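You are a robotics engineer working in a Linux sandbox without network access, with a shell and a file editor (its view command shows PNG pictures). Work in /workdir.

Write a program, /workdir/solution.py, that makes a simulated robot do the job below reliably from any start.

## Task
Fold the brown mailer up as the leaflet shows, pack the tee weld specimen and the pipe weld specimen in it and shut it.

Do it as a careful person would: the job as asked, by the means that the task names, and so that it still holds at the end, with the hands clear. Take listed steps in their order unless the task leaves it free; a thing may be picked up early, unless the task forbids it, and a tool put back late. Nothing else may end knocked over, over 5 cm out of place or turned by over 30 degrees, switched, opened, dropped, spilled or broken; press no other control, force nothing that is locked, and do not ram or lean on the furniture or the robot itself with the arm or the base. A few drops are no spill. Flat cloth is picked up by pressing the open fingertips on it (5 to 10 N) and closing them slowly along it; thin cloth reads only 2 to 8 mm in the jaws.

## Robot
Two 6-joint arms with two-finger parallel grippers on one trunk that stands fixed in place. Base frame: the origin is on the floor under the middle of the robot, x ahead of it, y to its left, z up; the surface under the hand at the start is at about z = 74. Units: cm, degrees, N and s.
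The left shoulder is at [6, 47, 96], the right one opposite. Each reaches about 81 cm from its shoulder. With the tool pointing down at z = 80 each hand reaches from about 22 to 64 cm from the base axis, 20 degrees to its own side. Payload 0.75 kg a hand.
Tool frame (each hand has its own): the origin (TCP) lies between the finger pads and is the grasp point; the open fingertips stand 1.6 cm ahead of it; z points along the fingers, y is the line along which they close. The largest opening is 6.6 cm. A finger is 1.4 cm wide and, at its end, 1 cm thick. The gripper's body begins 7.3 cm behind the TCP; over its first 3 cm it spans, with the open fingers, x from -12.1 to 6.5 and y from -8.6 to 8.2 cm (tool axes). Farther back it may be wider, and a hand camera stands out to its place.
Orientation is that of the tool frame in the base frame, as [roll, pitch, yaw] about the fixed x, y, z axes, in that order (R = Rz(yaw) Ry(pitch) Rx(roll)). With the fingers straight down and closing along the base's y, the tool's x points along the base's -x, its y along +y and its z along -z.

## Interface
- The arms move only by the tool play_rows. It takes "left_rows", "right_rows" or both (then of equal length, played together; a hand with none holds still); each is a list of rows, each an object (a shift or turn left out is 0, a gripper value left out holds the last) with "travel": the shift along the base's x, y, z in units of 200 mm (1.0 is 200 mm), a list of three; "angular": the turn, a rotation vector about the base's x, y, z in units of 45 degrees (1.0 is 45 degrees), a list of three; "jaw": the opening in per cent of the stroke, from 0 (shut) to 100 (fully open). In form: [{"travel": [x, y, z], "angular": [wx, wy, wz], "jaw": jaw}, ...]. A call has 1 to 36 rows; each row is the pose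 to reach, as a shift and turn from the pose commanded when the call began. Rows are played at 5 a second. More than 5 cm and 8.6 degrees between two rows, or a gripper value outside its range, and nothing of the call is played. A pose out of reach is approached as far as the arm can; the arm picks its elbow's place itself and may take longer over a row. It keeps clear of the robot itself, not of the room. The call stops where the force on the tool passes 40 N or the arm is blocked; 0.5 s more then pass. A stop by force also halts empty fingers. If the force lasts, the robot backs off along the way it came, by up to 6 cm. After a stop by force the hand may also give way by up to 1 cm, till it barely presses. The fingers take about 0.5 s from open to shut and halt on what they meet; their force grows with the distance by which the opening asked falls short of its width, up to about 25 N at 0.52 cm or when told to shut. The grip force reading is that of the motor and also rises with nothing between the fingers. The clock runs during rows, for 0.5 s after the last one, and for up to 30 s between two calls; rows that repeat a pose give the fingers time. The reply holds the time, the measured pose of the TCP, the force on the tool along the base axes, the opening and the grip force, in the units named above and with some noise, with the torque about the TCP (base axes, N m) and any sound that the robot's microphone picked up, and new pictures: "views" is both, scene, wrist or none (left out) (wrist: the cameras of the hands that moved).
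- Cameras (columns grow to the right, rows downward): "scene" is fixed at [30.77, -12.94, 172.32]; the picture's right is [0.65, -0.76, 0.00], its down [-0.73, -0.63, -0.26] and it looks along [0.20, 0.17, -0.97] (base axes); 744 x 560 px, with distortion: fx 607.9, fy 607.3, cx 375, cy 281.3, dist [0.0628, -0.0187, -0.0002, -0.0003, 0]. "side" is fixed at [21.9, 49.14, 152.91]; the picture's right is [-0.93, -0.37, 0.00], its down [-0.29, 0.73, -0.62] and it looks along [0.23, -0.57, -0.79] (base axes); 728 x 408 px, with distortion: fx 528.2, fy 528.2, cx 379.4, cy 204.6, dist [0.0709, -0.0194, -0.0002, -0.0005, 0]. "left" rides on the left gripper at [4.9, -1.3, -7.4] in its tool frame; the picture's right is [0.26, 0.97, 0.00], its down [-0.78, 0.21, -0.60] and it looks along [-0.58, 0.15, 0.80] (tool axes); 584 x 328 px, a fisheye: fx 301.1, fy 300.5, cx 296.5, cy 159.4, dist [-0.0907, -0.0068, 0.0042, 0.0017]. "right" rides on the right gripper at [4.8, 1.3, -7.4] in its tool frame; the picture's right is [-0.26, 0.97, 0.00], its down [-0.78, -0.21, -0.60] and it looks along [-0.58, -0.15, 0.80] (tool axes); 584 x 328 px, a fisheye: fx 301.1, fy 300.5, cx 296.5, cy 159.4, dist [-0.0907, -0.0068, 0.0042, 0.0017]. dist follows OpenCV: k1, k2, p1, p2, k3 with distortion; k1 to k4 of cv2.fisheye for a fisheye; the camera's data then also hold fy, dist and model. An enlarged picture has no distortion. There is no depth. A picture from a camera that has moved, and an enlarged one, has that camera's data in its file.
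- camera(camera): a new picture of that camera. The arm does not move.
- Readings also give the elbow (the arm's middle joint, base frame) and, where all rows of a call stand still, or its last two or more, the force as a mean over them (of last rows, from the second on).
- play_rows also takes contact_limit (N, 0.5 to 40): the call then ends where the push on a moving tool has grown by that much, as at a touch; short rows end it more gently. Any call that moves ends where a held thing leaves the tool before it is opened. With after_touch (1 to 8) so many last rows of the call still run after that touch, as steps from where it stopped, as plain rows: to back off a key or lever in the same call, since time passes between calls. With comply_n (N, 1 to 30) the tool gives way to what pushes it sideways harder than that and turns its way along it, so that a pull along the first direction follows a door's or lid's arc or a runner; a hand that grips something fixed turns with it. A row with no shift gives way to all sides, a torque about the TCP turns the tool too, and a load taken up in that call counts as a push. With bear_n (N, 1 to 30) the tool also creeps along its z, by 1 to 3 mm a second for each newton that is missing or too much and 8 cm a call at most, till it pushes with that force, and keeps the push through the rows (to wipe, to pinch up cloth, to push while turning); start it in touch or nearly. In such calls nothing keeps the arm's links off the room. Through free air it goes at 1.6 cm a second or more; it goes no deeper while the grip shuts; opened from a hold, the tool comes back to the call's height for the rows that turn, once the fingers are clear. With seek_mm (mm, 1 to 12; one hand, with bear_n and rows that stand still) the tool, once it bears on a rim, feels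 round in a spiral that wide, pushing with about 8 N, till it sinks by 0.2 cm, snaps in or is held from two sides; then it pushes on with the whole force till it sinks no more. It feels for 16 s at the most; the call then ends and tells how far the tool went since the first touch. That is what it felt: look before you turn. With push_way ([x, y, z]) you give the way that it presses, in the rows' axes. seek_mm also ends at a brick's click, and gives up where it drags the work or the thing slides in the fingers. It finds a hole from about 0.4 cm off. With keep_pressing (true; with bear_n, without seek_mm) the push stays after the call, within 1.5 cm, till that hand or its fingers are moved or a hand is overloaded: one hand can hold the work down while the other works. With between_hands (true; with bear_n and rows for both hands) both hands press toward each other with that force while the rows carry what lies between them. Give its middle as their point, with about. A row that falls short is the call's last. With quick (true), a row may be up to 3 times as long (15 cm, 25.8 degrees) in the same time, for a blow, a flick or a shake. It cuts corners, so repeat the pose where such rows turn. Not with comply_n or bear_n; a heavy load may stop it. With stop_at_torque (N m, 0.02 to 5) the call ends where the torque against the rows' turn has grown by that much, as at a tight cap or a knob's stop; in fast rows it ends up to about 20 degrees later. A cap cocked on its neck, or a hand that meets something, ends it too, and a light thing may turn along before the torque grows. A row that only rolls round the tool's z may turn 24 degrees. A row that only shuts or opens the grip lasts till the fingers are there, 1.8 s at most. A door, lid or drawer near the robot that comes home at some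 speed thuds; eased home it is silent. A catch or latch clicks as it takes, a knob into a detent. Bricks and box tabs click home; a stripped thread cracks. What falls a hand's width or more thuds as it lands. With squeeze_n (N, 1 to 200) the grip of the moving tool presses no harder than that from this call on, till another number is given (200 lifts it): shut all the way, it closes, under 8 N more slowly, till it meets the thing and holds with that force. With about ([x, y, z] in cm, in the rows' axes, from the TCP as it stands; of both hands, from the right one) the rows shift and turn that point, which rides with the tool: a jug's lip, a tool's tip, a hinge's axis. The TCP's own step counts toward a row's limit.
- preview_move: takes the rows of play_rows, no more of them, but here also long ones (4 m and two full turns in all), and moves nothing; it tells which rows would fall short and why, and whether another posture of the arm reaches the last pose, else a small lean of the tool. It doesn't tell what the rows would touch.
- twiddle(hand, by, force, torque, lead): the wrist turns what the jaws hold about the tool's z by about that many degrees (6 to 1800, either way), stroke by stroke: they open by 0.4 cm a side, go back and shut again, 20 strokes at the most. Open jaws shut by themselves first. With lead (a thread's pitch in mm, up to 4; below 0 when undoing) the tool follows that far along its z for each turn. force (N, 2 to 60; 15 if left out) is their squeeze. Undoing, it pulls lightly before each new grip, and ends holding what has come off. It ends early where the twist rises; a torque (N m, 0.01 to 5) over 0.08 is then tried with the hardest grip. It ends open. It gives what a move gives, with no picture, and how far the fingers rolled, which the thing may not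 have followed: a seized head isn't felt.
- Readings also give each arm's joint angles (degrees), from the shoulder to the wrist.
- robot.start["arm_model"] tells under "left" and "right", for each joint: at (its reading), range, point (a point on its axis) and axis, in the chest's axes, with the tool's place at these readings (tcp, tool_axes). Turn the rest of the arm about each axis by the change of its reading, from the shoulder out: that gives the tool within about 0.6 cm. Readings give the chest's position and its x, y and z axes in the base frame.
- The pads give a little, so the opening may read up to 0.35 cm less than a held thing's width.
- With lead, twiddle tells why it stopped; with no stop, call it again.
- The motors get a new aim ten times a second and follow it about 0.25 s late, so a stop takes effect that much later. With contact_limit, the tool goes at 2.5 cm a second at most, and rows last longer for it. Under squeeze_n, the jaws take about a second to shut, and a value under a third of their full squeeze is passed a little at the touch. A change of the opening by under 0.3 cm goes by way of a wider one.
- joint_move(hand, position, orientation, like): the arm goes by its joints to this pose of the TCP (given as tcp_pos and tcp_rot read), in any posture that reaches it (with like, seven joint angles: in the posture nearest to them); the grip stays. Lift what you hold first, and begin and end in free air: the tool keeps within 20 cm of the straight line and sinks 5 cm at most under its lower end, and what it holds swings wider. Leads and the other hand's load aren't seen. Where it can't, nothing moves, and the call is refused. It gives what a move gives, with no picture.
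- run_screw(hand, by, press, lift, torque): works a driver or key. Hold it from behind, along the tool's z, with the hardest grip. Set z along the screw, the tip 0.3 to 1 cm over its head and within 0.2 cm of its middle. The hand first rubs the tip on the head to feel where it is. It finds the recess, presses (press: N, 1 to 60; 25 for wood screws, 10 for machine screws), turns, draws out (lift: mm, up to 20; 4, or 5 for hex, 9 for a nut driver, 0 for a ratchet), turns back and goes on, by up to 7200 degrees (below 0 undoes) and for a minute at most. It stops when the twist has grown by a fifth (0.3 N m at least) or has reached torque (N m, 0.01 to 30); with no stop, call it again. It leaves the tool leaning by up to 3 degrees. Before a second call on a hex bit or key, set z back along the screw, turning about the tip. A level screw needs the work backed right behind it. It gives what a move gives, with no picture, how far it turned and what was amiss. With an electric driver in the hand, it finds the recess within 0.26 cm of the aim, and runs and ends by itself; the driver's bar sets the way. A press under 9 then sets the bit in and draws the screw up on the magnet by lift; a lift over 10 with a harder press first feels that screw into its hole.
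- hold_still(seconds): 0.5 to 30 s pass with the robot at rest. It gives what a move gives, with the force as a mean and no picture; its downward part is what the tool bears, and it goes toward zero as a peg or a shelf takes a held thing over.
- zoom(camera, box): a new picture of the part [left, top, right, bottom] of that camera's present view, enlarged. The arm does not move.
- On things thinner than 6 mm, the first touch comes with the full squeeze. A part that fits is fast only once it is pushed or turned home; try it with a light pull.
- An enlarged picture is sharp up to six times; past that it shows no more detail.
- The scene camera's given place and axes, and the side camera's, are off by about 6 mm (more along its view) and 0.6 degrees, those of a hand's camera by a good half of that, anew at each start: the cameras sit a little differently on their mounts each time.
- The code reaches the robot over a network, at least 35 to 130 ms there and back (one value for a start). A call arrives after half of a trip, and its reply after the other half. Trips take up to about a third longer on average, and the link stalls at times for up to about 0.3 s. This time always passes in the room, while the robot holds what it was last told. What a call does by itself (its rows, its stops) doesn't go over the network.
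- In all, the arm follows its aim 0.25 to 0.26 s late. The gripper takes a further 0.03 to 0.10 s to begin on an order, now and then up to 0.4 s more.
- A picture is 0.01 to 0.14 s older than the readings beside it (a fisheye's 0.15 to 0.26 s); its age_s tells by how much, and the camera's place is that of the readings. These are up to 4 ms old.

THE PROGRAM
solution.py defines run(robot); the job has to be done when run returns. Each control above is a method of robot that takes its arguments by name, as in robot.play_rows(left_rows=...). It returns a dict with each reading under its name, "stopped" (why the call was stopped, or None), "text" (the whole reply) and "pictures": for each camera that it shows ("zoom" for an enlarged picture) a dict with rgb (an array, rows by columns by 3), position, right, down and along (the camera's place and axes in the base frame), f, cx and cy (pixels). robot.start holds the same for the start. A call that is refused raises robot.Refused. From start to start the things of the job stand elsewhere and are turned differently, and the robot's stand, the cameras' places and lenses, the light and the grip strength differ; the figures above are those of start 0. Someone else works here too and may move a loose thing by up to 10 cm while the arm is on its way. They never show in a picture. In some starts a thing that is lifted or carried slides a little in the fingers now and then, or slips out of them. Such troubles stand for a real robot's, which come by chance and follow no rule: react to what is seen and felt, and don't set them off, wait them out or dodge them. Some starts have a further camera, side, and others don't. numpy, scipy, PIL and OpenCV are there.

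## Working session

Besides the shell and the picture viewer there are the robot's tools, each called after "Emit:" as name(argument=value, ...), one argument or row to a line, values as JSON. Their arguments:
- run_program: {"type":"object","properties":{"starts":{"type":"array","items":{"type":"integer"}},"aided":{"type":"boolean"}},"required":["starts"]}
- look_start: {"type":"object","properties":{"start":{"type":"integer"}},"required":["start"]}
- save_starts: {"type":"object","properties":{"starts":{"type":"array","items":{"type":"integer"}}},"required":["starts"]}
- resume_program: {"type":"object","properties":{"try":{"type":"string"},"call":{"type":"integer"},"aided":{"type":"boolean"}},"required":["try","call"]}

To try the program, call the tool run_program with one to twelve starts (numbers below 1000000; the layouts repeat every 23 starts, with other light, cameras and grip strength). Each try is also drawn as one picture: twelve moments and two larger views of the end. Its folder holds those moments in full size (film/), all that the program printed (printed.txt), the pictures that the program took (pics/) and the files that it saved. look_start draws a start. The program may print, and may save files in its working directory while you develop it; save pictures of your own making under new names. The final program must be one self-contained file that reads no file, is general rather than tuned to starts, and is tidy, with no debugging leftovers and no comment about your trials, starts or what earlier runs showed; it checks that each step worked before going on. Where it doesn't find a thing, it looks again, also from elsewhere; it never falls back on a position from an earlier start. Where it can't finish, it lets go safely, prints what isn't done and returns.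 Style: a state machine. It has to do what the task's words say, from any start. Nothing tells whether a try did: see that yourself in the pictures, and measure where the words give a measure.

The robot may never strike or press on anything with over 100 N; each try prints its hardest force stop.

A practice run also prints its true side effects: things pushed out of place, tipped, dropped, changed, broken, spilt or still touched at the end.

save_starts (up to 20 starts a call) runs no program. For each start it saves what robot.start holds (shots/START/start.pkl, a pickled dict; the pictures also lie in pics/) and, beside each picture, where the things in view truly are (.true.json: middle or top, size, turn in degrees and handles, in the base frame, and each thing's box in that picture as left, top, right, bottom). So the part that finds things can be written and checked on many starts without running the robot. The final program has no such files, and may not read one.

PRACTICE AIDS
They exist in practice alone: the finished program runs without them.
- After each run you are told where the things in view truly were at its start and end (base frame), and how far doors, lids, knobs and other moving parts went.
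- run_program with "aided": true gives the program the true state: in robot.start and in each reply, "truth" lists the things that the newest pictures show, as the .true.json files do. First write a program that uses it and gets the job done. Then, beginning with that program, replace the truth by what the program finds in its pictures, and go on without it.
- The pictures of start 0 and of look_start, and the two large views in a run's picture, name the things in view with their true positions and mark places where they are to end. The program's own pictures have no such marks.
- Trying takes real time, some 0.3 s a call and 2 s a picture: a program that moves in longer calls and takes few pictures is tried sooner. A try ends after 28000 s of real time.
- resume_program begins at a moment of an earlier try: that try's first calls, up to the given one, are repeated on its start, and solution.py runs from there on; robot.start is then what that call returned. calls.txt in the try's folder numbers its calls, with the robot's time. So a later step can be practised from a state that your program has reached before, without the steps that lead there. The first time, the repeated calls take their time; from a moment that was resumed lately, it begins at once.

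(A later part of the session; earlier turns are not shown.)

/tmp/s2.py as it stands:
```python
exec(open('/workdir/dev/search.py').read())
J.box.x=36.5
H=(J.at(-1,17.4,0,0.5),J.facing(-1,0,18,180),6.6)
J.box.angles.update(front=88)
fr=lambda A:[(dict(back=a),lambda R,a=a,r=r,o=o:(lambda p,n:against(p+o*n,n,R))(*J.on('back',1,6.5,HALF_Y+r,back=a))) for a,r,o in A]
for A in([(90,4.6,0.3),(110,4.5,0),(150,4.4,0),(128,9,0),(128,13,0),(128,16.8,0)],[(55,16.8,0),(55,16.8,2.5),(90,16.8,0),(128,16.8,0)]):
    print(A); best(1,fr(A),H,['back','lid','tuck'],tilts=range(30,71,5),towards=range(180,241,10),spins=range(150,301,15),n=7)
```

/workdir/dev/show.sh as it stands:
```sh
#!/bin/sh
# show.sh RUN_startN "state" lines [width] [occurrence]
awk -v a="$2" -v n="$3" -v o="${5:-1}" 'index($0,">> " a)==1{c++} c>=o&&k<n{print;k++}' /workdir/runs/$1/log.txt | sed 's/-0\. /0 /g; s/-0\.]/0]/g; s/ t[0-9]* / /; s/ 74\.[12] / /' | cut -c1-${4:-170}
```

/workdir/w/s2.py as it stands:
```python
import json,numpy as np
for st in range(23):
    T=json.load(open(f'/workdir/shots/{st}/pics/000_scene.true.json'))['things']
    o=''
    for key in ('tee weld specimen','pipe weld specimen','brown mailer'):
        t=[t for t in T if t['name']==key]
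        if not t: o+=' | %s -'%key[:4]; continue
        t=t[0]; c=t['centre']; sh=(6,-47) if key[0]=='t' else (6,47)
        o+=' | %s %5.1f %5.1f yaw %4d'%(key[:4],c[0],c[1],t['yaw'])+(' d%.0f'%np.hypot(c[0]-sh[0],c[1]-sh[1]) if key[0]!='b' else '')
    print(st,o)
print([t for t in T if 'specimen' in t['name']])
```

```bash
cd /workdir && cat src/arm.py; dev/show.sh 059_start60 "folding the front wall" 25
```

```text
# ---------------------------------------------------------------- arms
# A hand's pose is (tip, R): the point between the fingers' ends and the tool's axes, both as they truly are.

JOINTS = [0, 1, 3, 4, 5, 6]
HOME = vec(55, 20, 75, 0, 85, 55)
TIP = 1.6
OPEN = 6.6
DOWN = np.diag([-1.0, 1.0, -1.0])


class Trouble(Exception):
    """A step could not be carried out as planned."""


def one_row(a, b):
    """The pose b, or as much of the way from a to it as a row may go."""
    turn = rotvec(b[1] @ a[1].T)
    share = 1 / max(1, np.linalg.norm(b[0] - a[0]) / 4.6, np.degrees(np.linalg.norm(turn)) / 8.3)
    return a[0] + share * (b[0] - a[0]), rot_of(share * turn) @ a[1]


class Arm:
    """Kinematics of one arm, with the errors of its readings and of its servos."""

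    def __init__(self, name, start):
        self.name = name
        self.side = 1 if name == 'left' else -1
        model = start['arm_model'][name]
        origin, axes = vec(*start['chest position']), np.array(start['chest axes'], float).T
        self.axes = np.array([unit(axes @ model['axis'][j]) for j in JOINTS])
        self.points = np.array([origin + axes @ model['point'][j] for j in JOINTS])
        self.q0 = vec(*model['at'])[JOINTS]
        self.low, self.high = np.array(model['range'], float)[JOINTS].T
        u, _, vt = np.linalg.svd(axes @ np.array(model['tool_axes'], float).T)
        self.R0 = u @ vt
        self.tip0 = origin + axes @ model['tcp'] + TIP * self.R0[:, 2]
        self.offset = np.zeros(6)                   # true minus read joint angles
        self.mount = np.zeros(6)                    # error of the hand camera's place, tool axes
        self.way = np.zeros(6)                      # the way each joint last turned
        self.trim = np.zeros(6)                     # what the servo model leaves over, here and now
        self.jaw = OPEN
        self.take(start)
        self.order = self.read
        self.rest_here()

    def take(self, reply):
        R = from_euler(reply[self.name + '_tcp_rot'])
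        self.read = (vec(*reply[self.name + '_tcp_pos']) + TIP * R[:, 2], R)
        self.q = vec(*reply[self.name + '_joint angles'])[JOINTS]
        self.gap = reply[self.name + '_finger_gap']

    def rest_here(self):
        self.aim_q = self.q + self.offset
        self.aim = self.pose()

    def chain(self, q):
        """Tip, tool axes, and each joint's axis and a point on it."""
        R, t = EYE, np.zeros(3)
        axes, points = np.empty((6, 3)), np.empty((6, 3))
        for j in range(6):
            axes[j], points[j] = R @ self.axes[j], R @ self.points[j] + t
            R = R @ rot(self.axes[j], q[j] - self.q0[j])
            t = points[j] - R @ self.points[j]
        return R @ self.tip0 + t, R @ self.R0, axes, points

    def correction(self, q, offset):
        """The rigid move (R, t) that takes a read place of the hand to the true one."""
        p0, R0 = self.chain(q)[:2]
        p1, R1 = self.chain(q + offset)[:2]
        D = R1 @ R0.T
        return D, p1 - D @ p0

    def pose(self):
        D, t = self.correction(self.q, self.offset)
        return D @ self.read[0] + t, D @ self.read[1]

    def solve(self, tip, R, seed=None, margin=1.0):
        """True joint angles for a pose, or None where it is out of reach."""
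        q = (self.aim_q if seed is None else seed).copy()
        for _ in range(40):
            p, Rq, axes, points = self.chain(q)
            error = np.r_[tip - p, 15 * rotvec(R @ Rq.T)]
            if np.abs(error).max() < 0.003:
                if seed is HOME:
                    q[3:] = wrap(q[3:] if q[4] > 0 else q[3:] * (1, -1, 1) + (180, 0, 180))
                    return self.solve(tip, R, q, margin)
                read = q - self.offset
                ok = np.all(read > self.low + margin) and np.all(read < self.high - margin) and read[2] > 20
                return q if ok else None
            J = np.r_[np.cross(axes, p - points).T, 15 * axes.T]
            step = np.degrees(np.linalg.solve(J.T @ J + 0.05 * np.eye(6), J.T @ error))
            q += step * min(1, 20 / np.abs(step).max())
        return None

    def weight(self, q):
        """Rough torque of the arm's own weight about each joint, N m."""
        p, R, axes, points = self.chain(q)
        masses = ((0.8, (points[1] + points[2]) / 2, 1), (0.45, (points[2] + points[3]) / 2, 2),
                  (0.4, (points[3] + points[4]) / 2, 3), (0.7, p + R @ vec(-1, 0, -11.6), 5))
        torque = np.zeros(6)
        for m, centre, last in masses:
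            n = last + 1
            torque[:n] += (axes[:n] * np.cross(centre - points[:n], -0.098 * m * Z)).sum(1)
        return torque

    def order_for(self, q, way):
        """The pose to command so that the joints truly come to rest at q."""
        load = self.weight(q)
        sag = vec(0, 0.43, 0, 0, 0, 0) + vec(0, 0.09, 0.17, 0.15, 0.3, 0) * load
        friction = vec(0.1, 0.03, 0, 0.05, 0.1, 0.12) + vec(0, 0.1, 0.11, 0.2, 0.2, 0) * np.abs(load)
        return self.chain(q - self.offset - sag + friction * way + self.trim)[:2]

    def softness(self, q):
        """How readily the hand gives way upward: 1 with the arm reaching well out, less near the shoulder."""
        p, _, axes, points = self.chain(q)
        return np.clip(np.sum(np.cross(axes, p - points)[1:3, 2] ** 2) / 3000, 0.55, 1)

    def error(self):
        return self.pose()[0] - self.aim[0]

    def between(self, a, b, f):
        """The stop a share f along a leg: the tip goes straight and the wrist's joints turn evenly."""
        tip, jaw, q = (a[i] + f * (b[i] - a[i]) for i in (0, 2, 3))
        for _ in range(12):
            p, R, axes, points = self.chain(q)
            error = tip - p
            if np.abs(error).max() < 0.003:
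                return tip, R, jaw, q
            q[:3] += np.clip(np.degrees(np.linalg.solve(np.cross(axes[:3], p - points[:3]).T, error)), -10, 10)
        raise Trouble('the %s hand cannot pass %s' % (self.name, np.round(tip, 1)))


class Body:
    """Both arms and the cameras."""

    def __init__(self, robot):
        self.robot = robot
        self.reply = robot.start
        self.arms = {h: Arm(h, robot.start) for h in HANDS}
        self.left, self.right = self.arms['left'], self.arms['right']
        self.clicks = 0

    def take(self, reply):
        self.reply = reply
        self.clicks += 'click' in reply['text']
        for arm in self.arms.values():
            arm.take(reply)
        return reply

    def send(self, arm, q):
        """Sends an arm to joint angles; this also fixes the commanded pose anew."""
        arm.trim[:] = 0
        p, R = arm.order = arm.order_for(q, arm.way)
        arm.aim_q, arm.aim = q, arm.chain(q)[:2]
        self.take(self.robot.joint_move(
            hand=arm.name, position=(p - TIP * R[:, 2]).tolist(), like=np.insert(q - arm.offset, 2, 0).tolist(),
            orientation=Rotation.from_matrix(R).as_euler('xyz', degrees=True).tolist()))

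    def recover(self, arm):
        """After a stop, tells an arm to stay where it is."""
        arm.way = np.zeros(6)
        try:
            self.send(arm, arm.q + arm.offset)
        except self.robot.Refused:
            arm.order = arm.read
            arm.rest_here()

    def jump(self, arm, tip, R):
        """Goes by the joints to a pose in free air."""
        q = arm.solve(tip, R, HOME)
        if q is None:
            raise Trouble('the %s hand cannot reach its place' % arm.name)
        arm.way = np.sign(q - arm.aim_q)
        self.send(arm, q)
        if self.reply['stopped']:
            self.recover(arm)
            raise Trouble('the %s arm was stopped on its way' % arm.name)

    def plan(self, paths, speed=None):
        """The stops (tip, R, jaw, joints) along waypoints (tip, R, jaw), in which None keeps the last value.

        paths: arm -> waypoints. Without a speed it is a move through free air, on which the wrist may unwind.
        """
        keys = {}
        for arm, path in paths.items():
            keys[arm] = [(*arm.aim, arm.jaw, arm.aim_q)]
            for point in path:
                last = keys[arm][-1]
                tip, R, jaw = (old if new is None else new for new, old in zip((*point, None, None), last[:3]))
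                q = arm.solve(tip, R, last[3] if speed else HOME)
                if q is None:
                    raise Trouble('the %s hand cannot reach %s' % (arm.name, np.round(tip, 1)))
                keys[arm].append((tip, R, jaw, q))
        speed = speed or 16.0
        stops = {arm: [] for arm in keys}
        for i in range(1, max(len(k) for k in keys.values())):
            ends = {arm: [k[min(j, len(k) - 1)] for j in (i - 1, i)] for arm, k in keys.items()}
            need = 1
            for arm, (a, b) in ends.items():
                axes = [arm.chain(a[3] + f * (b[3] - a[3]))[1] for f in np.linspace(0, 1, 7)]
                turn = 6 * max(np.degrees(np.linalg.norm(rotvec(B @ A.T))) for A, B in zip(axes, axes[1:]))
                need = max(need, np.linalg.norm(b[0] - a[0]) / (speed / 5), abs(b[2] - a[2]) / (speed / 4),
                           turn / min(speed / 2, 7.0), np.abs(b[3] - a[3]).max() / 9)
            n = int(np.ceil(need - 1e-6))
            for arm, (a, b) in ends.items():
                stops[arm] += [arm.between(a, b, (k + 1) / n) for k in range(n)]
        return stops

    def move(self, paths, speed=None, hold=0, **options):
        return self.follow(self.plan(paths, speed), hold, **options)

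    def go(self, arm, *path, **options):
        return self.move({arm: path}, **options)

    def follow(self, stops, hold=0, **options):
        steps, count = {}, max(map(len, stops.values())) + hold
        for arm, row in stops.items():
            if np.linalg.norm(row[-1][0] - arm.aim[0]) > 12:
                arm.trim[:] = 0
            order, way, turned, steps[arm] = arm.order, arm.way, arm.aim_q, []
            for tip, R, jaw, q in row + row[-1:] * (count - len(row)):
                moved = np.abs(q - turned) > 0.05
                way, turned = np.where(moved, np.sign(q - turned), way), np.where(moved, q, turned)
                order = one_row(order, arm.order_for(q, way))
                steps[arm].append((order, jaw, (tip, R), q, way))
        return self.play(steps, **options)

    def creep(self, arm, shift, rows):
        """Shifts a hand slowly and evenly, taking up the joints' friction on the way."""
        (tip, R), q0, way0 = arm.aim, arm.aim_q, arm.way
        q = arm.solve(tip + shift, R)
        if q is None:
            raise Trouble('the %s hand cannot reach %s' % (arm.name, np.round(tip + shift, 1)))
        way = np.where(np.abs(q - q0) > 0.05, np.sign(q - q0), way0)
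        return self.play({arm: [(arm.order_for(q0 + f * (q - q0), way0 + f * (way - way0)), arm.jaw,
                                 (tip + f * shift, R), q0 + f * (q - q0), way) for f in np.linspace(0, 1, rows + 1)[1:]]})

    def play(self, steps, carrying=False, **options):
        """Plays the steps. Card that slides in the fingers stops a call; that matters only when carrying."""
        count, done, slips = len(next(iter(steps.values()))), 0, 0
        while done < count:
            size = int(np.ceil((count - done) / np.ceil((count - done) / 36)))
            rows = {}
            for arm, part in steps.items():
                p0, R0 = arm.order
                rows[arm.name + '_rows'] = [
                    dict(travel=((p - TIP * R[:, 2] - p0 + TIP * R0[:, 2]) / 20).tolist(),
                         angular=(np.degrees(rotvec(R @ R0.T)) / 45).tolist(),
                         jaw=float(np.clip(100 * jaw / OPEN, 0, 100))) for (p, R), jaw, *_ in part[done:done + size]]
            reply = self.take(self.robot.play_rows(**rows, **options))
            stopped = reply['stopped']
            row = re.search(r'row (\d+)', stopped or '')
            done += min(int(row.group(1)), size) if row else size
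            for arm, part in steps.items():
                arm.order, arm.jaw, arm.aim, arm.aim_q, arm.way = part[done - 1]
            if stopped or 'out of reach' in reply['text']:
                for arm in steps:
                    self.recover(arm)
                slips += 1
                if carrying or slips > 4 or 'left the tool' not in (stopped or ''):
                    raise Trouble(stopped or 'a pose was out of reach')
                done -= 1
        return self.reply

    def settle(self, *arms, within=0.12):
        """In free air, corrects what the servos fall short of their aim."""
        self.wait()
        for _ in range(3):
            steps = {}
            for arm in arms:
                q = arm.solve(*arm.pose(), margin=-5)
                if q is None or np.linalg.norm(arm.error()) < within:
                    continue
                short = np.clip(arm.aim_q - q, -0.7, 0.7)
                short[np.abs(short) < 0.06] = 0
                arm.trim += 0.8 * short
                way = np.where(short != 0, np.sign(short), arm.way)
                steps[arm] = [(arm.order_for(arm.aim_q, way), arm.jaw, arm.aim, arm.aim_q, way)] * 3
            if not steps:
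                break
            self.play(steps)

    def wait(self, seconds=0.5):
        self.take(self.robot.hold_still(seconds=seconds))

    def picture(self, camera):
        return self.robot.camera(camera=camera)['pictures'][camera]
>> folding the front wall #189 t326
  hold_down #190 l[-4.7 3.3 12.] e[0 0.1 0] g0.0 |
  press #191 l[-4.6 3.3 1.5] e[0.1 0.1 0.1] g0.0 |
  press #196 l[-4.9 3.3 0.5] e[0.1 0.2 0.7] g0.0 |
  set_front #197 r[2.5 -10.3 4.5] e[0.1 0.2 0.1] g0.0 |
!! #198 stopped in row 14 (left hand): the force on the tool passed its limit at 40 N (the reading []
  set_front.sweep #199 r[1.8 -2. 3.3] e[0. 0. 0.] g0.0 | box(36.2 0.8 -90 0) fearR=-6 front=138 fearL=-6
!! trouble: stopped in row 14 (left hand): the force on the tool passed its limit at 40 N (the readings are from @ ['set_front']
  withdraw #200 l[-7.3 2.9 10.7] e[0.4 0.5 1.4] g2.0 | fearR=-4 fearL=-4
  withdraw #201 r[4.4 -2.5 12.9] e[-0.1 -0.1 0.] g2.0 | box(40.5 0.0 76.5 -85 26) fearR=-1 front=78 back=38 fearL=-1
  look.travel #202 r[22.2 -4.2 18.9] e[0.2 0.3 -0.1] g6.6 l[-21.3 -4.1 20.5] e[0.7 0.5 1.5] g6.5 | box(41.1 0.0 77.4 -85 38)
  look.travel #207 r[20.2 -0.1 22.] e[0.2 -0.1 0] g6.6 l[-19.7 0.4 23.3] e[0.3 0.5 1.3] g6.5 |
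== GAVE UP the mailer is not seen clearly folding the front wall
  withdraw #212 l[-22.8 -0.1 32.6] e[0.6 0.4 1.3] g6.5 |
  withdraw #213 r[23.3 -0.4 31.4] e[0 0.1 0.1] g6.6 |
```

```bash
cd /workdir && ls runs/059_start60 | head -30; grep -n "" runs/059_start60/calls.txt | sed -n 188,203p | cut -c1-300; cat dev/over.py
```

```text
calls.txt
film
film.png
hand078.pkl
hand081.pkl
hand093.pkl
hand096.pkl
log.txt
look120.pkl
look148.pkl
look169.pkl
look189.pkl
look206.pkl
look211.pkl
pics
printed.txt
solution.py
state000.pkl
state069.pkl
state075.pkl
state090.pkl
state108.pkl
state120.pkl
state148.pkl
state169.pkl
state189.pkl
188:188 326.0 s camera
189:189 326.1 s zoom
190:190 335.4 s play_rows
191:191 336.8 s play_rows
192:192 337.8 s hold_still
193:193 339.0 s play_rows
194:194 340.1 s play_rows
195:195 341.3 s play_rows
196:196 342.9 s play_rows
197:197 346.1 s play_rows
198:198 349.8 s play_rows
199:199 350.6 s joint_move
200:200 353.2 s play_rows
201:201 355.7 s play_rows
202:202 361.1 s play_rows
203:203 362.3 s hold_still


import pickle, traceback, sys, time, base64, zlib
np.set_printoptions(precision=2, suppress=True, linewidth=190)
LOG = open('log.txt', 'w')
def log(*a):
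    LOG.write(' '.join(str(x) for x in a).replace('np.float64', '') + '\n'); LOG.flush()
SHORT = {'front wall': 'front', 'back wall': 'back', 'lid': 'lid', 'tuck flap': 'tuck'}
for _n, _s in (('right', 'R'), ('left', 'L')):
    SHORT.update({_n + ' front ear': 'fear' + _s, _n + ' back ear': 'bear' + _s, _n + ' lid wing': 'wing' + _s,
                  _n + ' outer wall': 'outer' + _s, _n + ' wall top': 'top' + _s, _n + ' inner wall': 'inner' + _s})
def truth(reply):
    out = {}
    for t in reply.get('truth', []):
        n = t['name'].replace('brown mailer', '').strip()
        if t['name'] == 'brown mailer': out['box'] = (*t['centre'], t['yaw'], t['tilt'])
        elif n in SHORT and 'now' in t: out[SHORT[n]] = t['now']
        elif 'specimen' in n: out[n.split()[0]] = (*t['centre'], t['yaw'], t['tilt'])
    return out
LATEST = {}; TAG = ['']; MOCKED = lambda: 'MOCK' in globals()
SKIP = {'play', 'follow', 'move', 'go', 'f', 'take', 'wait', 'sweep', 'travel', 'rise', '<dictcomp>', '<listcomp>', '<lambda>'}
def caller():
    f = sys._getframe(2); via = ''
    while f.f_code.co_name in SKIP:
        via = f.f_code.co_name if f.f_code.co_name in ('wait', 'sweep', 'travel', 'rise') else via
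        f = f.f_back
    return f.f_code.co_name + ('.' + via if via else '')
class Spy:
    def __init__(self, robot): self.r = robot; self.n = 0; self.start = robot.start; self.Refused = robot.Refused; self.shown = {}; self.pending = None; LATEST.update(truth(robot.start))
    def __getattr__(self, k):
        def f(**a):
            try: out = getattr(self.r, k)(**a)
            except self.Refused as e:
                log('!! refused', k, str(e)[:200]); raise
            self.n += 1; LATEST.update(truth(out)); self.clock = out.get('clock', 0)
            if out.get('stopped') or 'out of reach' in out.get('text', ''): log('!! #%d' % self.n, str(out.get('stopped'))[:90], [l[:90] for l in out['text'].split('\n') if 'reach' in l])
            for l in out.get('text', '').split('\n'):
                if not MOCKED() and any(w in l.lower() for w in ('click', 'thud', 'heard')): log('   sound #%d' % self.n, l[:100])
            return out
        return f
    def changes(self):
        o = ''
        for k, v in LATEST.items():
            old = self.shown.get(k)
            if isinstance(v, tuple):
                if old is None or np.abs((vec(*v) - old) * (5, 5, 5, 0.7, 0.7)).max() > 1.2: o += ' %s(%.1f %.1f %.1f %.0f %.0f)' % (k, *v); self.shown[k] = v
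            elif abs(v - (old or 0)) > 1.5: o += ' %s=%.0f' % (k, v); self.shown[k] = v
        return o
class Stop(Exception): pass
class DevJob(Job):
    gauge = None
    def note(self, arms):
        name = caller()
        if not self.box or name == 'settle': return
        o = '%s #%d t%.0f ' % (name, self.robot.n, self.reply['clock'])
        for arm in arms:
            F = np.linalg.norm(self.reply.get(arm.name + '_ft_force', 0))
            o += '%s%s e%s g%.1f %s' % (arm.name[0], self.box.local(arm.pose()[0]).round(1), (arm.error() @ self.box.R).round(1), arm.gap, 'F%.0f ' % F if F > 18 else '')
        log(' ', re.sub(r' +', ' ', o).replace('[ ', '[').replace(' ]', ']') + '|' + self.robot.changes())
    def play(self, steps, **k):
        if MOCKED() and self.box: MOCK.boxes[MOCK.n + 1] = copy.deepcopy(self.box)
        try: return super().play(steps, **k)
        finally: self.note(steps)
    def to_gauge(self, t):
        g = self.gauge; p = g[0] @ vec(*t[:3]) + g[1]
        return p[0], p[1], t[3] + g[2]
    def calibrate(self):
        super().calibrate()
        if 'box' in LATEST:
            t = LATEST['box']; d = self.box.yaw - t[3]; D = rot(Z, d)
            self.gauge = (D, self.box.origin - D @ vec(t[0], t[1], 74), d)
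        log('cal', [a.offset.round(1) for a in self.arms.values()], self.box.origin, round(self.box.yaw, 1), LATEST.get('box'))
    def survey(self):
        super().survey()
        if MOCKED(): self.table = Table(colours(View(self.robot.start['pictures']['scene'])), self.box); self.table.bare = table_grid(1.0, (28, 60), (-50, 50)).reshape(-1, 3); self.table.barred = []; self.table.flat.y = self.table.work.y = -6 if self.box.yaw < -150 else 0
        log('table flat', self.table.flat.origin, 'leaflet', len(self.table.leaflet), self.table.leaflet[:, 0].min(initial=99), 'in way', self.in_the_way())
    def grip_for(self, item):
        out = super().grip_for(item); log('   grip', item.name, out[0].name, 'tilt', out[3], 'width', out[4])
        if MOCKED(): MOCK.width = out[4]
        return out
    def check_grip(self, *a):
        if not MOCKED(): super().check_grip(*a)
    def keep(self, kind, views, **more):
        def lean(v): return {k: x for k, x in v.__dict__.items() if k not in ('light', 'brown')}
        t = {k: self.to_gauge(v) + (v[2], v[4]) if isinstance(v, tuple) and self.gauge else v for k, v in LATEST.items()}
        pickle.dump(dict(views=[lean(v) for v in views], truth=t, box=self.box and self.box.__dict__, **more), open('%s%03d.pkl' % (kind, self.robot.n), 'wb'))
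    def look(self, loose=(), others=()):
        if MOCKED(): MOCK.box = copy.deepcopy(self.box)
        global see_box
        real, rec = see_box, []
        def spy(views, guesses, loose, firm):
            out = (copy.deepcopy(guesses[0]), 1.0) if MOCKED() else real(views, guesses, loose, firm); rec.append(round(float(out[1]), 2))
            if len(rec) % 2 and not MOCKED(): self.keep('look', views, guesses=[g.__dict__ for g in guesses], loose=loose, firm=firm)
            return out
        see_box = spy
        try: super().look(loose, others)
        finally: see_box = real
        b = self.box; o = 'LOOK #%d q%s (%.1f %.1f %.0f) ' % (self.robot.n, rec, b.x, b.y, b.yaw) + ' '.join('%s=%.0f' % (k, b.angles[k]) for k in loose)
        if self.gauge and not MOCKED():
            t = self.to_gauge(LATEST['box']); e = vec(b.x - t[0], b.y - t[1], wrap(b.yaw - t[2]))
            o += ' | err' + (' %s' % e if np.abs(e * (1, 1, 0.2)).max() > 0.25 else '') + ''.join(' %s%+.0f' % (k, b.angles[k] - LATEST.get(k, 0)) for k in CREASES if abs(b.angles[k] - LATEST.get(k, 0)) > (12 if k[:3] in ('top', 'inn') else 4.5))
        log(o)
    def hand_view(self, arm):
        v = super().hand_view(arm)
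        if not MOCKED(): self.keep('hand', [v], caller=caller(), items={k: i.__dict__ for k, i in self.items.items()})
        return v
    def find_items(self, names):
        if MOCKED():
            for n in names: self.items.setdefault(n, Item(n, *self.to_gauge(LATEST[n])))
            return
        super().find_items(names); log('ITEMS #%d' % self.robot.n, *[self.item_error(self.items[n]) for n in names])
    def close_look(self, arm, item):
        if MOCKED(): return item
        seen = super().close_look(arm, item); log('CLOSE #%d' % self.robot.n, self.item_error(seen) if seen else 'err(9 9 9) none'); return seen
    def look_inside(self, arm):
        tip = arm.aim[0]
        if MOCKED():
            self.travel({arm: (self.at(1, 0, -2, 10), self.box.R @ tool(270, LEAN, 90), OPEN)}); n = TAG[0].split()[2]; self.items[n] = Item(n, *tip[:2]); return [n]
        out = super().look_inside(arm); log('INSIDE #%d' % self.robot.n, *[self.item_error(self.items[n]) for n in out])
        if self.gauge:
            for n in SPECIMENS:
                t = Item(n, *self.to_gauge(LATEST[n]))
                if self.on_floor(t) and n not in out: log('!! missed inside', n)
        return out
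    def item_error(self, i):
        t = self.to_gauge(LATEST[i.name]) if self.gauge else (i.x, i.y, i.yaw)
        return '%s(%.1f %.1f %.0f) m%.2f err(%.1f %.1f %.0f)' % (i.name, i.x, i.y, i.yaw, i.merit, i.x - t[0], i.y - t[1], wrap(i.yaw - t[2]) if i.name == 'tee' else 0)
    def attempt(self, state):
        if STOP and state.name.startswith(STOP): raise Stop()
        TAG[0] = state.name; self.save(state.name)
        log('>>', state.name, '#%d t%.0f' % (self.robot.n, self.reply['clock']))
        def act():
            try: state.act()
            except (Trouble, self.robot.Refused) as e:
                log('!! trouble:', str(e)[:100], '@', [f.name for f in traceback.extract_tb(sys.exc_info()[2]) if f.name not in SKIP][1:]); raise
        super().attempt(state._replace(act=act))
        if state.reached and not state.reached(): log('!! not reached:', state.name)
    def save(self, name):
        def pack(v):
            if isinstance(v, (View, Box, Arm, Item, Table)): return ('OBJ', type(v).__name__, {k: pack(x) for k, x in v.__dict__.items() if k not in ('rgb', 'light', 'brown')})
            return {k: pack(x) for k, x in v.items()} if type(v) is dict else v
        d = {k: pack(v) for k, v in self.__dict__.items() if k not in ('robot', 'reply', 'left', 'right')}
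        pickle.dump((self.robot.n, name, d), open('state%03d.pkl' % self.robot.n, 'wb'))
    def states(self):
        states = super().states()
        if self.__dict__.get('begin'):
            i = [s.name for s in states].index(self.begin)
            states = [s._replace(reached=lambda: True) if k < i and i > 7 else s for k, s in enumerate(states)]
        return states
def unpack(v):
    if isinstance(v, tuple) and len(v) == 3 and isinstance(v[0], str) and v[0] == 'OBJ':
        o = object.__new__(globals()[v[1]]); o.__dict__ = unpack(v[2]); return o
    return {k: unpack(x) for k, x in v.items()} if type(v) is dict else v

def run(robot):
    robot = Spy(robot)
    try:
        if RESUME:
            robot.n, name, d = pickle.loads(zlib.decompress(base64.b64decode(RESUME)))
            job = DevJob.__new__(DevJob); job.__dict__.update(unpack(d)); job.robot = robot; job.reply = dict(clock=0)
            job.left, job.right = job.arms['left'], job.arms['right']; job.begin = name if name != 'sliding' else job.to_do[0]
            if job.table: job.table.__dict__.setdefault('middle', Box(35.5, 0, SQUARE))
            if MOCKED():
                for h, a in job.arms.items(): a.offset = a.offset * 0; a.aim_q = a.solve(*a.aim); MOCK.q[h] = a.aim_q; MOCK.cmd[h] = a.order = a.aim; MOCK.jaw[h] = a.jaw
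                MOCK.n = robot.n
        else:
            job = DevJob(robot)
        job.work(); log('== DONE t%.0f' % job.reply['clock'], {k: LATEST.get(k) for k in ('lid', 'tuck', 'front', 'back')})
    except Stop:
        log('== stop t%.0f' % job.reply['clock'])
    except (Trouble, robot.Refused) as e:
        log('== GAVE UP', e, job.to_do[0]); job.withdraw()
    except Exception:
        log('== CRASH', traceback.format_exc()[-900:])
```

```bash
cd /workdir && for s in 60 62 63 65 66 67 71 72 74 78; do echo == $s; awk '/>> folding the front wall/{c++} c==1' runs/059_start$s/log.txt | head -9 | cut -c1-170; done
```

```text
== 60
>> folding the front wall #189 t326
  hold_down #190 t335 l[-4.7 3.3 12.] e[-0. 0.1 -0.] g0.0 |
  press #191 t337 l[-4.6 3.3 1.5] e[0.1 0.1 0.1] g0.0 |
  press #196 t343 l[-4.9 3.3 0.5] e[0.1 0.2 0.7] g0.0 |
  set_front #197 t346 r[2.5 -10.3 4.5] e[0.1 0.2 0.1] g0.0 |
!! #198 stopped in row 14 (left hand): the force on the tool passed its limit at 40 N (the reading []
  set_front.sweep #199 t351 r[1.8 -2. 3.3] e[0. 0. 0.] g0.0 | box(36.2 0.8 74.1 -90 0) fearR=-6 front=138 fearL=-6
!! trouble: stopped in row 14 (left hand): the force on the tool passed its limit at 40 N (the readings are from @ ['set_front']
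  withdraw #200 t353 l[-7.3 2.9 10.7] e[0.4 0.5 1.4] g2.0 | fearR=-4 fearL=-4
== 62
>> folding the front wall #167 t285
  hold_down #168 t294 l[-4.8 3.2 12.] e[-0.1 -0. -0.] g0.0 |
  press #169 t296 l[-4.7 3.2 1.5] e[0. -0. 0.1] g0.0 |
  press #171 t298 l[-4.7 3.2 0.4] e[0.3 0.1 0.5] g0.0 |
  press #172 t299 l[-4.7 3.3 0.4] e[0.5 0.2 0.8] g0.0 |
  set_front #173 t302 r[2.5 -10.3 4.6] e[0.1 0.1 0.1] g0.0 |
  set_front.sweep #174 t306 r[1.9 -1.6 3.2] e[-0.5 -0.3 0.7] g0.0 F20 | box(36.9 -0.3 74.1 -90 0) fearR=-10 fearL=-10 front=141
  set_front #175 t306 r[1.9 -1.5 2.9] e[-0.5 -0.1 0.8] g0.0 F20 | fearR=-18 fearL=-18 front=144
  set_front.sweep #177 t325 r[2.3 -8.2 4.8] e[-0.1 0.1 0.] g0.0 | fearR=-12 fearL=-12 front=87
== 63
>> folding the front wall #174 t309
  hold_down #175 t318 l[-4.9 3.2 12.1] e[-0.2 0. 0.1] g0.0 |
  press #176 t320 l[-4.8 3.2 1.6] e[-0.1 0. 0.1] g0.0 |
  press #180 t325 l[-4.6 3.2 0.3] e[0.4 0.1 0.5] g0.0 |
  press #181 t326 l[-4.6 3.2 0.3] e[0.5 0.1 0.7] g0.0 |
  set_front #182 t329 r[2.5 -10.4 4.5] e[0.1 0. 0.1] g0.0 |
!! #183 stopped in row 14 (left hand): the force on the tool passed its limit at 40 N (the reading []
  set_front.sweep #184 t334 r[1.8 -2.1 3.4] e[-0. -0. 0.] g0.0 | box(36.2 0.2 74.1 -90 0) fearR=-3 fearL=-3 front=136
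!! trouble: stopped in row 14 (left hand): the force on the tool passed its limit at 40 N (the readings are from @ ['set_front']
== 65
>> folding the front wall #176 t298
  hold_down #177 t307 l[-4.7 3.2 12.1] e[-0. -0. 0.1] g0.0 |
  press #178 t308 l[-4.6 3.2 1.5] e[0.1 0. 0.1] g0.0 |
  press #182 t313 l[-4.8 3.1 0.4] e[0.2 0. 0.5] g0.0 |
  press #183 t314 l[-4.8 3.2 0.3] e[0.3 0.1 0.7] g0.0 |
  set_front #184 t317 r[2.5 -10.5 4.5] e[0.1 -0.1 0.1] g0.0 |
  set_front.sweep #185 t321 r[1.9 -1.8 3.3] e[-0.5 -0.4 0.8] g0.0 F20 | box(37.6 0.1 74.1 -90 0) fearR=-10 front=141 fearL=-10
  set_front #186 t322 r[1.8 -1.6 3.1] e[-0.6 -0.3 0.9] g0.0 F21 | fearR=-18 front=144 fearL=-18
  set_front.sweep #188 t340 r[2.4 -8.2 4.7] e[-0. 0.1 -0.1] g0.0 | fearR=-13 front=87 fearL=-13
== 66
>> folding the front wall #161 t288
  hold_down #162 t297 l[-4.9 3.2 11.9] e[-0.2 -0. -0.1] g0.0 |
  press #163 t299 l[-4.6 3.4 1.6] e[0.1 0.2 0.1] g0.0 |
  press #165 t301 l[-4.6 3.3 0.6] e[0.4 0.2 0.7] g0.0 |
  set_front #166 t305 r[2.4 -10.3 4.5] e[0. 0. 0.] g0.0 |
!! #167 stopped in row 14 (left hand): the force on the tool passed its limit at 40 N (the reading []
  set_front.sweep #168 t309 r[1.9 -1.8 3.5] e[-0. -0. 0.1] g0.0 | box(36.8 -0.1 74.1 -90 0) fearR=-5 front=138 fearL=-5
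!! trouble: stopped in row 14 (left hand): the force on the tool passed its limit at 40 N (the readings are from @ ['set_front']
  withdraw #169 t312 l[-6.9 2.9 10.7] e[0.8 0.5 1.4] g2.1 | fearR=-3 fearL=-3
== 67
>> folding the front wall #187 t329
  hold_down #188 t339 l[-4.7 3.3 12.1] e[-0. 0.1 0.1] g0.0 |
  press #189 t340 l[-5. 3.4 1.4] e[-0.3 0.2 -0.1] g0.0 |
  press #192 t344 l[-4.7 3.4 0.4] e[0.3 0.2 0.6] g0.0 |
  press #193 t345 l[-4.7 3.4 0.4] e[0.4 0.3 0.8] g0.0 |
  set_front #194 t349 r[2.4 -10.6 4.5] e[-0. -0.2 0.1] g0.0 |
  set_front.sweep #195 t352 r[1.8 -2. 3.1] e[-0.6 -0.6 0.7] g0.0 F19 | box(36.6 0.2 74.1 -90 0) fearR=-11 fearL=-11 front=141
  set_front #196 t353 r[1.8 -1.8 3.] e[-0.6 -0.5 0.8] g0.0 F19 | fearR=-17 fearL=-17 front=143
  set_front.sweep #198 t372 r[2.4 -8.2 4.7] e[0. 0.1 -0.1] g0.0 | fearR=-12 fearL=-12 front=87
== 71
>> folding the front wall #185 t332
  hold_down #186 t342 l[-4.7 3.3 12.1] e[0. 0.1 0.1] g0.0 |
  press #187 t343 l[-4.8 3.2 1.5] e[-0.1 0. 0.1] g0.0 |
  press #190 t347 l[-4.6 3.2 0.6] e[0.5 0.1 0.8] g0.0 |
  set_front #191 t351 r[2.6 -10.5 4.4] e[0.2 -0. 0.1] g0.0 |
  set_front.sweep #192 t354 r[1.9 -1.8 3.1] e[-0.5 -0.5 0.7] g0.0 F21 | box(36.9 -0.1 74.1 -90 0) fearL=-12 fearR=-12 front=142
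  set_front #193 t355 r[2. -1.6 2.9] e[-0.4 -0.3 0.8] g0.0 | fearL=-20 fearR=-20 front=144
  set_front.sweep #195 t374 r[2.3 -8.2 4.8] e[-0.1 0. 0.1] g0.0 | fearL=-12 fearR=-12 front=87
  set_front #196 t376 r[5.4 -8.2 13.8] e[-0. 0. 0.] g0.0 l[-4.8 3.2 9.8] e[0.2 0.1 0.] g0.0 |
== 72
>> folding the front wall #181 t326
  hold_down #182 t336 l[-4.7 3.3 12.] e[-0. 0.1 0.] g0.0 |
  press #183 t338 l[-4.7 3.3 1.4] e[-0. 0.1 0.] g0.0 |
  press #186 t342 l[-4.8 3.2 0.5] e[0.3 0.1 0.7] g0.0 |
  set_front #187 t345 r[2.6 -10.3 4.5] e[0.2 0. -0.] g0.0 |
  set_front.sweep #188 t349 r[1.9 -1.8 3.1] e[-0.5 -0.5 0.7] g0.0 F20 | box(37.0 1.8 74.1 -90 0) fearL=-10 fearR=-10 front=140
  set_front #189 t350 r[1.9 -1.6 3.] e[-0.5 -0.3 0.8] g0.0 F19 | fearL=-16 fearR=-16 front=143
  set_front.sweep #191 t368 r[2.4 -8.2 4.7] e[0. 0. -0.] g0.0 | fearL=-10 fearR=-10 front=86
  set_front #192 t370 r[5.2 -8.3 13.8] e[-0.2 -0. 0.] g0.0 l[-5. 3.1 9.8] e[0.1 -0. -0.1] g0.0 | back=39
== 74
>> folding the front wall #218 t395
  hold_down #219 t405 l[-4.7 3.2 12.1] e[0. -0. 0.1] g0.0 |
  press #220 t406 l[-4.6 3.3 1.4] e[0.1 0.1 -0.] g0.0 |
  press #225 t413 l[-4.7 3.3 0.5] e[0.4 0.2 0.7] g0.0 |
  set_front #226 t416 r[2.5 -10.3 4.4] e[0.1 0.1 -0.1] g0.0 |
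!! #227 stopped in row 14 (left hand): the force on the tool passed its limit at 40 N (the reading []
  set_front.sweep #228 t421 r[1.8 -1.9 3.6] e[-0. 0. 0.1] g0.0 | box(37.1 0.3 74.1 -90 0) fearL=-3 back=39 front=136 fearR=-3
!! trouble: stopped in row 14 (left hand): the force on the tool passed its limit at 40 N (the readings are from @ ['set_front']
  withdraw #229 t423 l[-6.9 2.8 10.4] e[0.8 0.4 1.1] g1.9 |
== 78
>> folding the front wall #182 t317
  hold_down #183 t327 l[-4.8 3.2 12.1] e[-0.1 0. 0.1] g0.0 |
  press #184 t328 l[-4.9 3.2 1.6] e[-0.2 0. 0.2] g0.0 |
  press #187 t332 l[-4.7 3.2 0.4] e[0.3 0.1 0.5] g0.0 |
  press #188 t333 l[-4.7 3.3 0.3] e[0.4 0.2 0.7] g0.0 |
  set_front #189 t336 r[2.5 -10.2 4.2] e[0.1 0.1 -0.2] g0.0 |
!! #190 stopped in row 14 (left hand): the force on the tool passed its limit at 40 N (the reading []
  set_front.sweep #191 t340 r[1.9 -1.9 3.4] e[-0. -0. 0.1] g0.0 | box(36.8 -0.3 74.1 -91 0) fearR=-2 fearL=-2 front=135
!! trouble: stopped in row 14 (left hand): the force on the tool passed its limit at 40 N (the readings are from @ ['set_front']
```

```bash
cd /workdir && cat src/geo.py; cat dev/cl.py dev/s2.py
```

```text
"""Folds the brown mailer, packs the two weld specimens in it and shuts it."""
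import copy
import re
from collections import Counter, namedtuple
from contextlib import suppress
from functools import partial

import cv2
import numpy as np
from scipy.optimize import least_squares
from scipy.spatial import cKDTree
from scipy.spatial.transform import Rotation

HANDS = ('left', 'right')
TABLE = 74.0
EYE = np.eye(3)
X, Y, Z = EYE


# ---------------------------------------------------------------- geometry

def vec(*a):
    return np.array(a, float)


def unit(v):
    v = np.asarray(v, float)
    return v / np.linalg.norm(v)


def rot(axis, degrees):
    """Rotation about a unit axis."""
    x, y, z = axis
    K = np.array([[0, -z, y], [z, 0, -x], [-y, x, 0]])
    a = np.radians(degrees)
    return EYE + np.sin(a) * K + (1 - np.cos(a)) * (K @ K)


def rot_of(v):
    return Rotation.from_rotvec(v).as_matrix()


def rotvec(R):
    return Rotation.from_matrix(R).as_rotvec()


def from_euler(angles):
    return Rotation.from_euler('xyz', angles, degrees=True).as_matrix()


def sind(a):
    return np.sin(np.radians(a))


def cosd(a):
    return np.cos(np.radians(a))


def wrap(a):
    return (a + 180.0) % 360.0 - 180.0


def span(a, b, step=8):
    """Even steps from a to b, without a itself."""
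    return np.linspace(a, b, 1 + max(1, int(np.ceil(abs(b - a) / step))))[1:]


class View:
    """A picture with its camera; the pose (position, axes) may be corrected."""

    def __init__(self, picture):
        self.rgb = picture['rgb']
        self.h, self.w = self.rgb.shape[:2]
        self.position = vec(*picture['position'])
        axes = np.array([picture['right'], picture['down'], picture['along']], float).T
        u, _, vt = np.linalg.svd(axes)
        self.axes = u @ vt
        self.f = vec(picture['f'], picture.get('fy') or picture['f'])
        self.c = vec(picture['cx'], picture['cy'])
        self.fisheye = picture.get('model') == 'fisheye'
        self.dist = picture.get('dist')

    def pixels(self, d):
        """Pixels of points given in the camera's axes."""
        k = self.dist
        if self.fisheye:
            r = np.maximum(np.hypot(d[..., 0], d[..., 1]), 1e-9)
            t = np.minimum(np.arctan2(r, d[..., 2]), 1.7)
            t2 = t * t
            s = t * (1 + t2 * (k[0] + t2 * (k[1] + t2 * (k[2] + t2 * k[3])))) / r
        else:
            s = 1 / np.maximum(d[..., 2], 0.5)
            if k is not None:
                r2 = np.minimum((d[..., 0] ** 2 + d[..., 1] ** 2) * s * s, 1.5)
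                s = s * (1 + r2 * (k[0] + r2 * (k[1] + r2 * k[4])))
        return self.c + self.f * d[..., :2] * s[..., None]

    def project(self, points):
        return self.pixels((np.asarray(points, float) - self.position) @ self.axes)

    def rays(self, pixels):
        """Unit directions, in the base frame, of the rays through pixels."""
        m = (np.asarray(pixels, float) - self.c) / self.f
        rd = np.maximum(np.linalg.norm(m, axis=-1), 1e-9)
        k, r = self.dist, rd
        for _ in range(8 if k is not None else 0):
            r2 = r * r
            last = r2 * (k[2] + r2 * k[3]) if self.fisheye else r2 * k[4]
            r = rd / (1 + r2 * (k[0] + r2 * (k[1] + last)))
        t = r if self.fisheye else np.arctan(r)
        d = np.concatenate([m * (np.sin(t) / rd)[..., None], np.cos(t)[..., None]], -1)
        return d @ self.axes.T

    def on_plane(self, pixels, z):
        d = self.rays(pixels)
        return self.position + d * ((z - self.position[2]) / np.minimum(d[..., 2], -1e-3))[..., None]

    def inside(self, pixels, margin=0):
        return ((pixels[..., 0] >= margin) & (pixels[..., 0] <= self.w - 1 - margin)
                & (pixels[..., 1] >= margin) & (pixels[..., 1] <= self.h - 1 - margin))


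def sample(image, pixels):
    p = np.asarray(pixels, np.float32)
    flat = p.reshape(-1, p.shape[-2], 2) if p.ndim > 2 else p[None]
    out = cv2.remap(image, flat[..., 0], flat[..., 1], cv2.INTER_LINEAR, borderMode=cv2.BORDER_REPLICATE)
    return out.reshape(p.shape[:-1] + image.shape[2:])


# ---------------------------------------------------------------- the mailer's blank
# Box frame: origin on the table under the floor's middle, x along the floor's long side, y toward the lid.

CARD = 0.3
HALF_X, HALF_Y, WALL = 9.34, 5.14, 5.9
EAR_X, WING_X, WING = 9.0, 8.21, 4.94
SIDES = (('R', 1), ('L', -1))


def sided(s, *names):
    return [name + ('R' if s > 0 else 'L') for name in names]


def make_panels():
    """name -> (parent, hinge point, hinge axis, outline); a positive angle folds up and inward."""
    def both(half):
        return half + [(-x, y) for x, y in half[::-1]]

    def arc(cx, cy, r, a0, a1, n):
        return [(cx + r * cosd(a), cy + r * sind(a)) for a in np.linspace(a0, a1, n)]

    panels = {
        'floor': (None, (0, 5.14), -X, both([(9.34, -5.14), (9.34, 5.14)])),
        'front': ('floor', (0, -5.14), -X, [(-9.0, -5.14), (-9.0, -11.0)] + arc(0, -11.0, 1.1, 180, 0, 5)
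                  + [(9.0, -11.0), (9.0, -5.14)]),
        'back': ('floor', (0, 5.14), X, both([(9.0, 5.14), (9.0, 11.04)])),
        'lid': ('back', (0, 11.04), X, both([(8.21, 11.04), (8.21, 21.0)])),
        'tuck': ('lid', (0, 21.0), X, both([(7.74, 21.0)] + arc(5.54, 23.97, 2.2, 0, 90, 4))),
    }
    ear = [(9.0, 5.47), (13.3, 5.47), (13.72, 5.9), (13.72, 9.22), (11.25, 10.66), (9.0, 10.83)]
    wing = [(8.21, 11.33), (9.05, 11.43), (9.87, 11.78), (10.5, 12.2), (11.6, 13.25), (12.42, 14.3),
            (13.15, 15.52), (13.15, 18.48), (8.21, 20.33)]
    inner = [(15.89, -4.83), (21.6, -4.53), (21.6, -1.0), (21.9, -0.75), (21.9, 0.75), (21.6, 1.0),
             (21.6, 4.53), (15.89, 4.83)]
    for name, s in SIDES:
        def side(parent, x, outline, flip=1):
            return parent, (s * x, 0), -s * Y, [(s * a, flip * b) for a, b in outline][::s * flip]
        panels['fear' + name] = side('front', 9.0, ear, -1)
        panels['bear' + name] = side('back', 9.0, ear)
        panels['wing' + name] = side('lid', 8.21, wing)
        panels['outer' + name] = side('floor', 9.34, [(9.34, -5.28), (15.23, -5.28), (15.23, 5.28), (9.34, 5.28)])
        panels['top' + name] = side('outer' + name, 15.23, [(15.23, -4.87), (15.89, -4.87), (15.89, 4.87), (15.23, 4.87)])
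        panels['inner' + name] = side('top' + name, 15.89, inner)
    return panels


PANELS = make_panels()
NAMES = list(PANELS)
MID = CARD / 2


def placements(angles):
    """name -> (R, t) that take a panel's flat coordinates to the box frame. The floor may be tipped on its back edge."""
    out = {}
    for name, (parent, point, axis, _) in PANELS.items():
        Rp, tp = out[parent] if parent else (EYE, MID * Z)
        R = rot(axis, angles.get(name, 0.0))
        p = vec(*point, 0)
        out[name] = (Rp @ R, tp + Rp @ (p - R @ p))
    return out


def edge_points(outline, spacing):
    """Points along an outline with their outward normals."""
    points, normals = [], []
    poly = np.array(outline, float)
    for a, b in zip(poly, np.roll(poly, -1, 0)):
        length = np.linalg.norm(b - a)
        n = max(1, int(round(length / spacing)))
        d = (b - a) / length
        for f in (np.arange(n) + 0.5) / n:
            points.append([*(a + (b - a) * f), 0])
            normals.append([d[1], -d[0], 0])
    return np.array(points), np.array(normals)


def within(outline, points):
    """Which of the plane's points lie inside an outline."""
    a = np.array(outline, float)
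    b = np.roll(a, -1, 0)
    x, y = points[:, :1], points[:, 1:2]
    crosses = (a[:, 1] > y) != (b[:, 1] > y)
    at = a[:, 0] + (y - a[:, 1]) * (b[:, 0] - a[:, 0]) / np.where(b[:, 1] == a[:, 1], 1e-9, b[:, 1] - a[:, 1])
    return (crosses & (x < at)).sum(1) % 2 == 1


def flat_rim(spacing):
    """The flat blank's outer edge: points and normals."""
    parts = [edge_points(p[3], spacing) for p in PANELS.values()]
    points, normals = (np.concatenate(a) for a in zip(*parts))
    free = np.ones(len(points), bool)
    for panel in PANELS.values():
        for d in (0.1, 0.5, 0.9):
            free &= ~within(panel[3], points + d * normals)
    return points[free], normals[free]
"""cl.py step...: least clearances along a primitive (card angles as at the END of each call, so sweeps are approximate)"""
exec(open('/workdir/dev/s2.py').read())
pose=eval(__import__('os').environ.get('POSE','(36,0,-90)'))
for name in sys.argv[1:]:
    j=dry(name,pose); print(name,j.worst); best={}; n=0
    groups=[]
    for r in j.rows:
        if groups and groups[-1][0][:2]==r[:2] and groups[-1][0][3]==r[3] and groups[-1][0][4]==r[4]: groups[-1].append(r)
        else: groups.append([r])
    for g,nx in zip(groups,groups[1:]+groups[-1:]):
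        for i,(fn,ln,poses,h,ang) in enumerate(g):
            f=(i+1)/len(g); a={k:ang[k]+f*(nx[0][4][k]-ang[k]) for k in ang}; s=1 if h=='right' else -1
            c=clear(s,poses[h],cloud(j.box,a),others(s,poses['left' if s>0 else 'right']))
            k=(fn,ln,h[0]); best[k]=min(best.get(k,(9,)),(round(float(c[0]),1),c[1],round(f,1)))
    print('   ','; '.join('%s:%d %s %s %s(%s)'%(*k,*v) for k,v in best.items() if v[0]<1.0))
"""helpers for offline clearance search on the src/ parts"""
exec(open('/workdir/dev/reach.py').read().split("if __name__")[0])
exec(open('/workdir/dev/grip.py').read())
from scipy.spatial import ConvexHull
from functools import lru_cache
@lru_cache(None)
def hulls(jaw,side):
    o={}
    for n,B in gripper_boxes(jaw,side).items():
        H=ConvexHull(B); pts=np.concatenate([B]+[B[i]+(B[j]-B[i])*np.linspace(0,1,4)[1:-1,None] for i in range(len(B)) for j in range(i)])
        o[n]=(np.unique(H.equations.round(4),axis=0),pts,B)
    return o
PP={}
for n in NAMES:
    g=np.stack(np.meshgrid(np.arange(-22,22,1.),np.arange(-12,27,1.),[0]),-1).reshape(-1,3); PP[n]=np.r_[g[within(PANELS[n][3],g)],edge_points(PANELS[n][3],.6)[0]]
def cloud(box,angles,touch=()):
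    pl=placements({**box.angles,**angles}); W={n:box.world(PP[n]@pl[n][0].T+pl[n][1]) for n in NAMES}
    W={n:p for n,p in W.items() if p[:,2].max()>74.5}; lab=np.concatenate([[n]*len(p) for n,p in W.items()])
    return np.concatenate(list(W.values())),lab,np.isin(lab,touch)
def clear(s,pose,C,O=None):
    tip,R,jaw=pose; P,lab,touch=C; L=((P-tip)@R); best=(9,'')
    if O is not None: LO=(O-tip)@R
    for part,(E,pts,B) in hulls(round(jaw,1),-s).items():
        w=tip+B@R.T; d=(L@E[:,:3].T+E[:,3]).max(1); t=part[:3]
        d=d+np.where(touch,{'tip':3,'roo':1.0}.get(t,0),{'tip':.4}.get(t,0)); i=d.argmin()
        best=min(best,(d[i],t+'/'+lab[i]),(np.maximum(w[:,0]-16,w[:,2]-83).min()-2,t+'/trunk'))
        if t!='tip': best=min(best,(w[:,2].min()-74+(t=='roo'),t+'/table'))
        if O is not None: best=min(best,((LO@E[:,:3].T+E[:,3]).max(1).min()-1.5,t+'/other'))
    return best
def others(s,pose):
    return None if pose is None else np.concatenate([pose[0]+p@pose[1].T for _,p,_ in hulls(round(pose[2],1),s).values()])
def job(pose=(37,0,-90),angles={}):
    j=Job(Rb); j.box=Box(*pose).bent(angles); return j
def margin(arm,tip,R):
    low,high=arm.low,arm.high; arm.low,arm.high=low-15,high+15
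    q=arm.solve(tip,R,HOME); arm.low,arm.high=low,high
    if q is None: return -20,None
    m=np.minimum(q-low,high-q); m[2]=min(m[2],q[2]-20); m[4]=min(m[4],q[4]-12); m=m-(2,1.5,1.5,5,5,5)
    return m.min(),q
```

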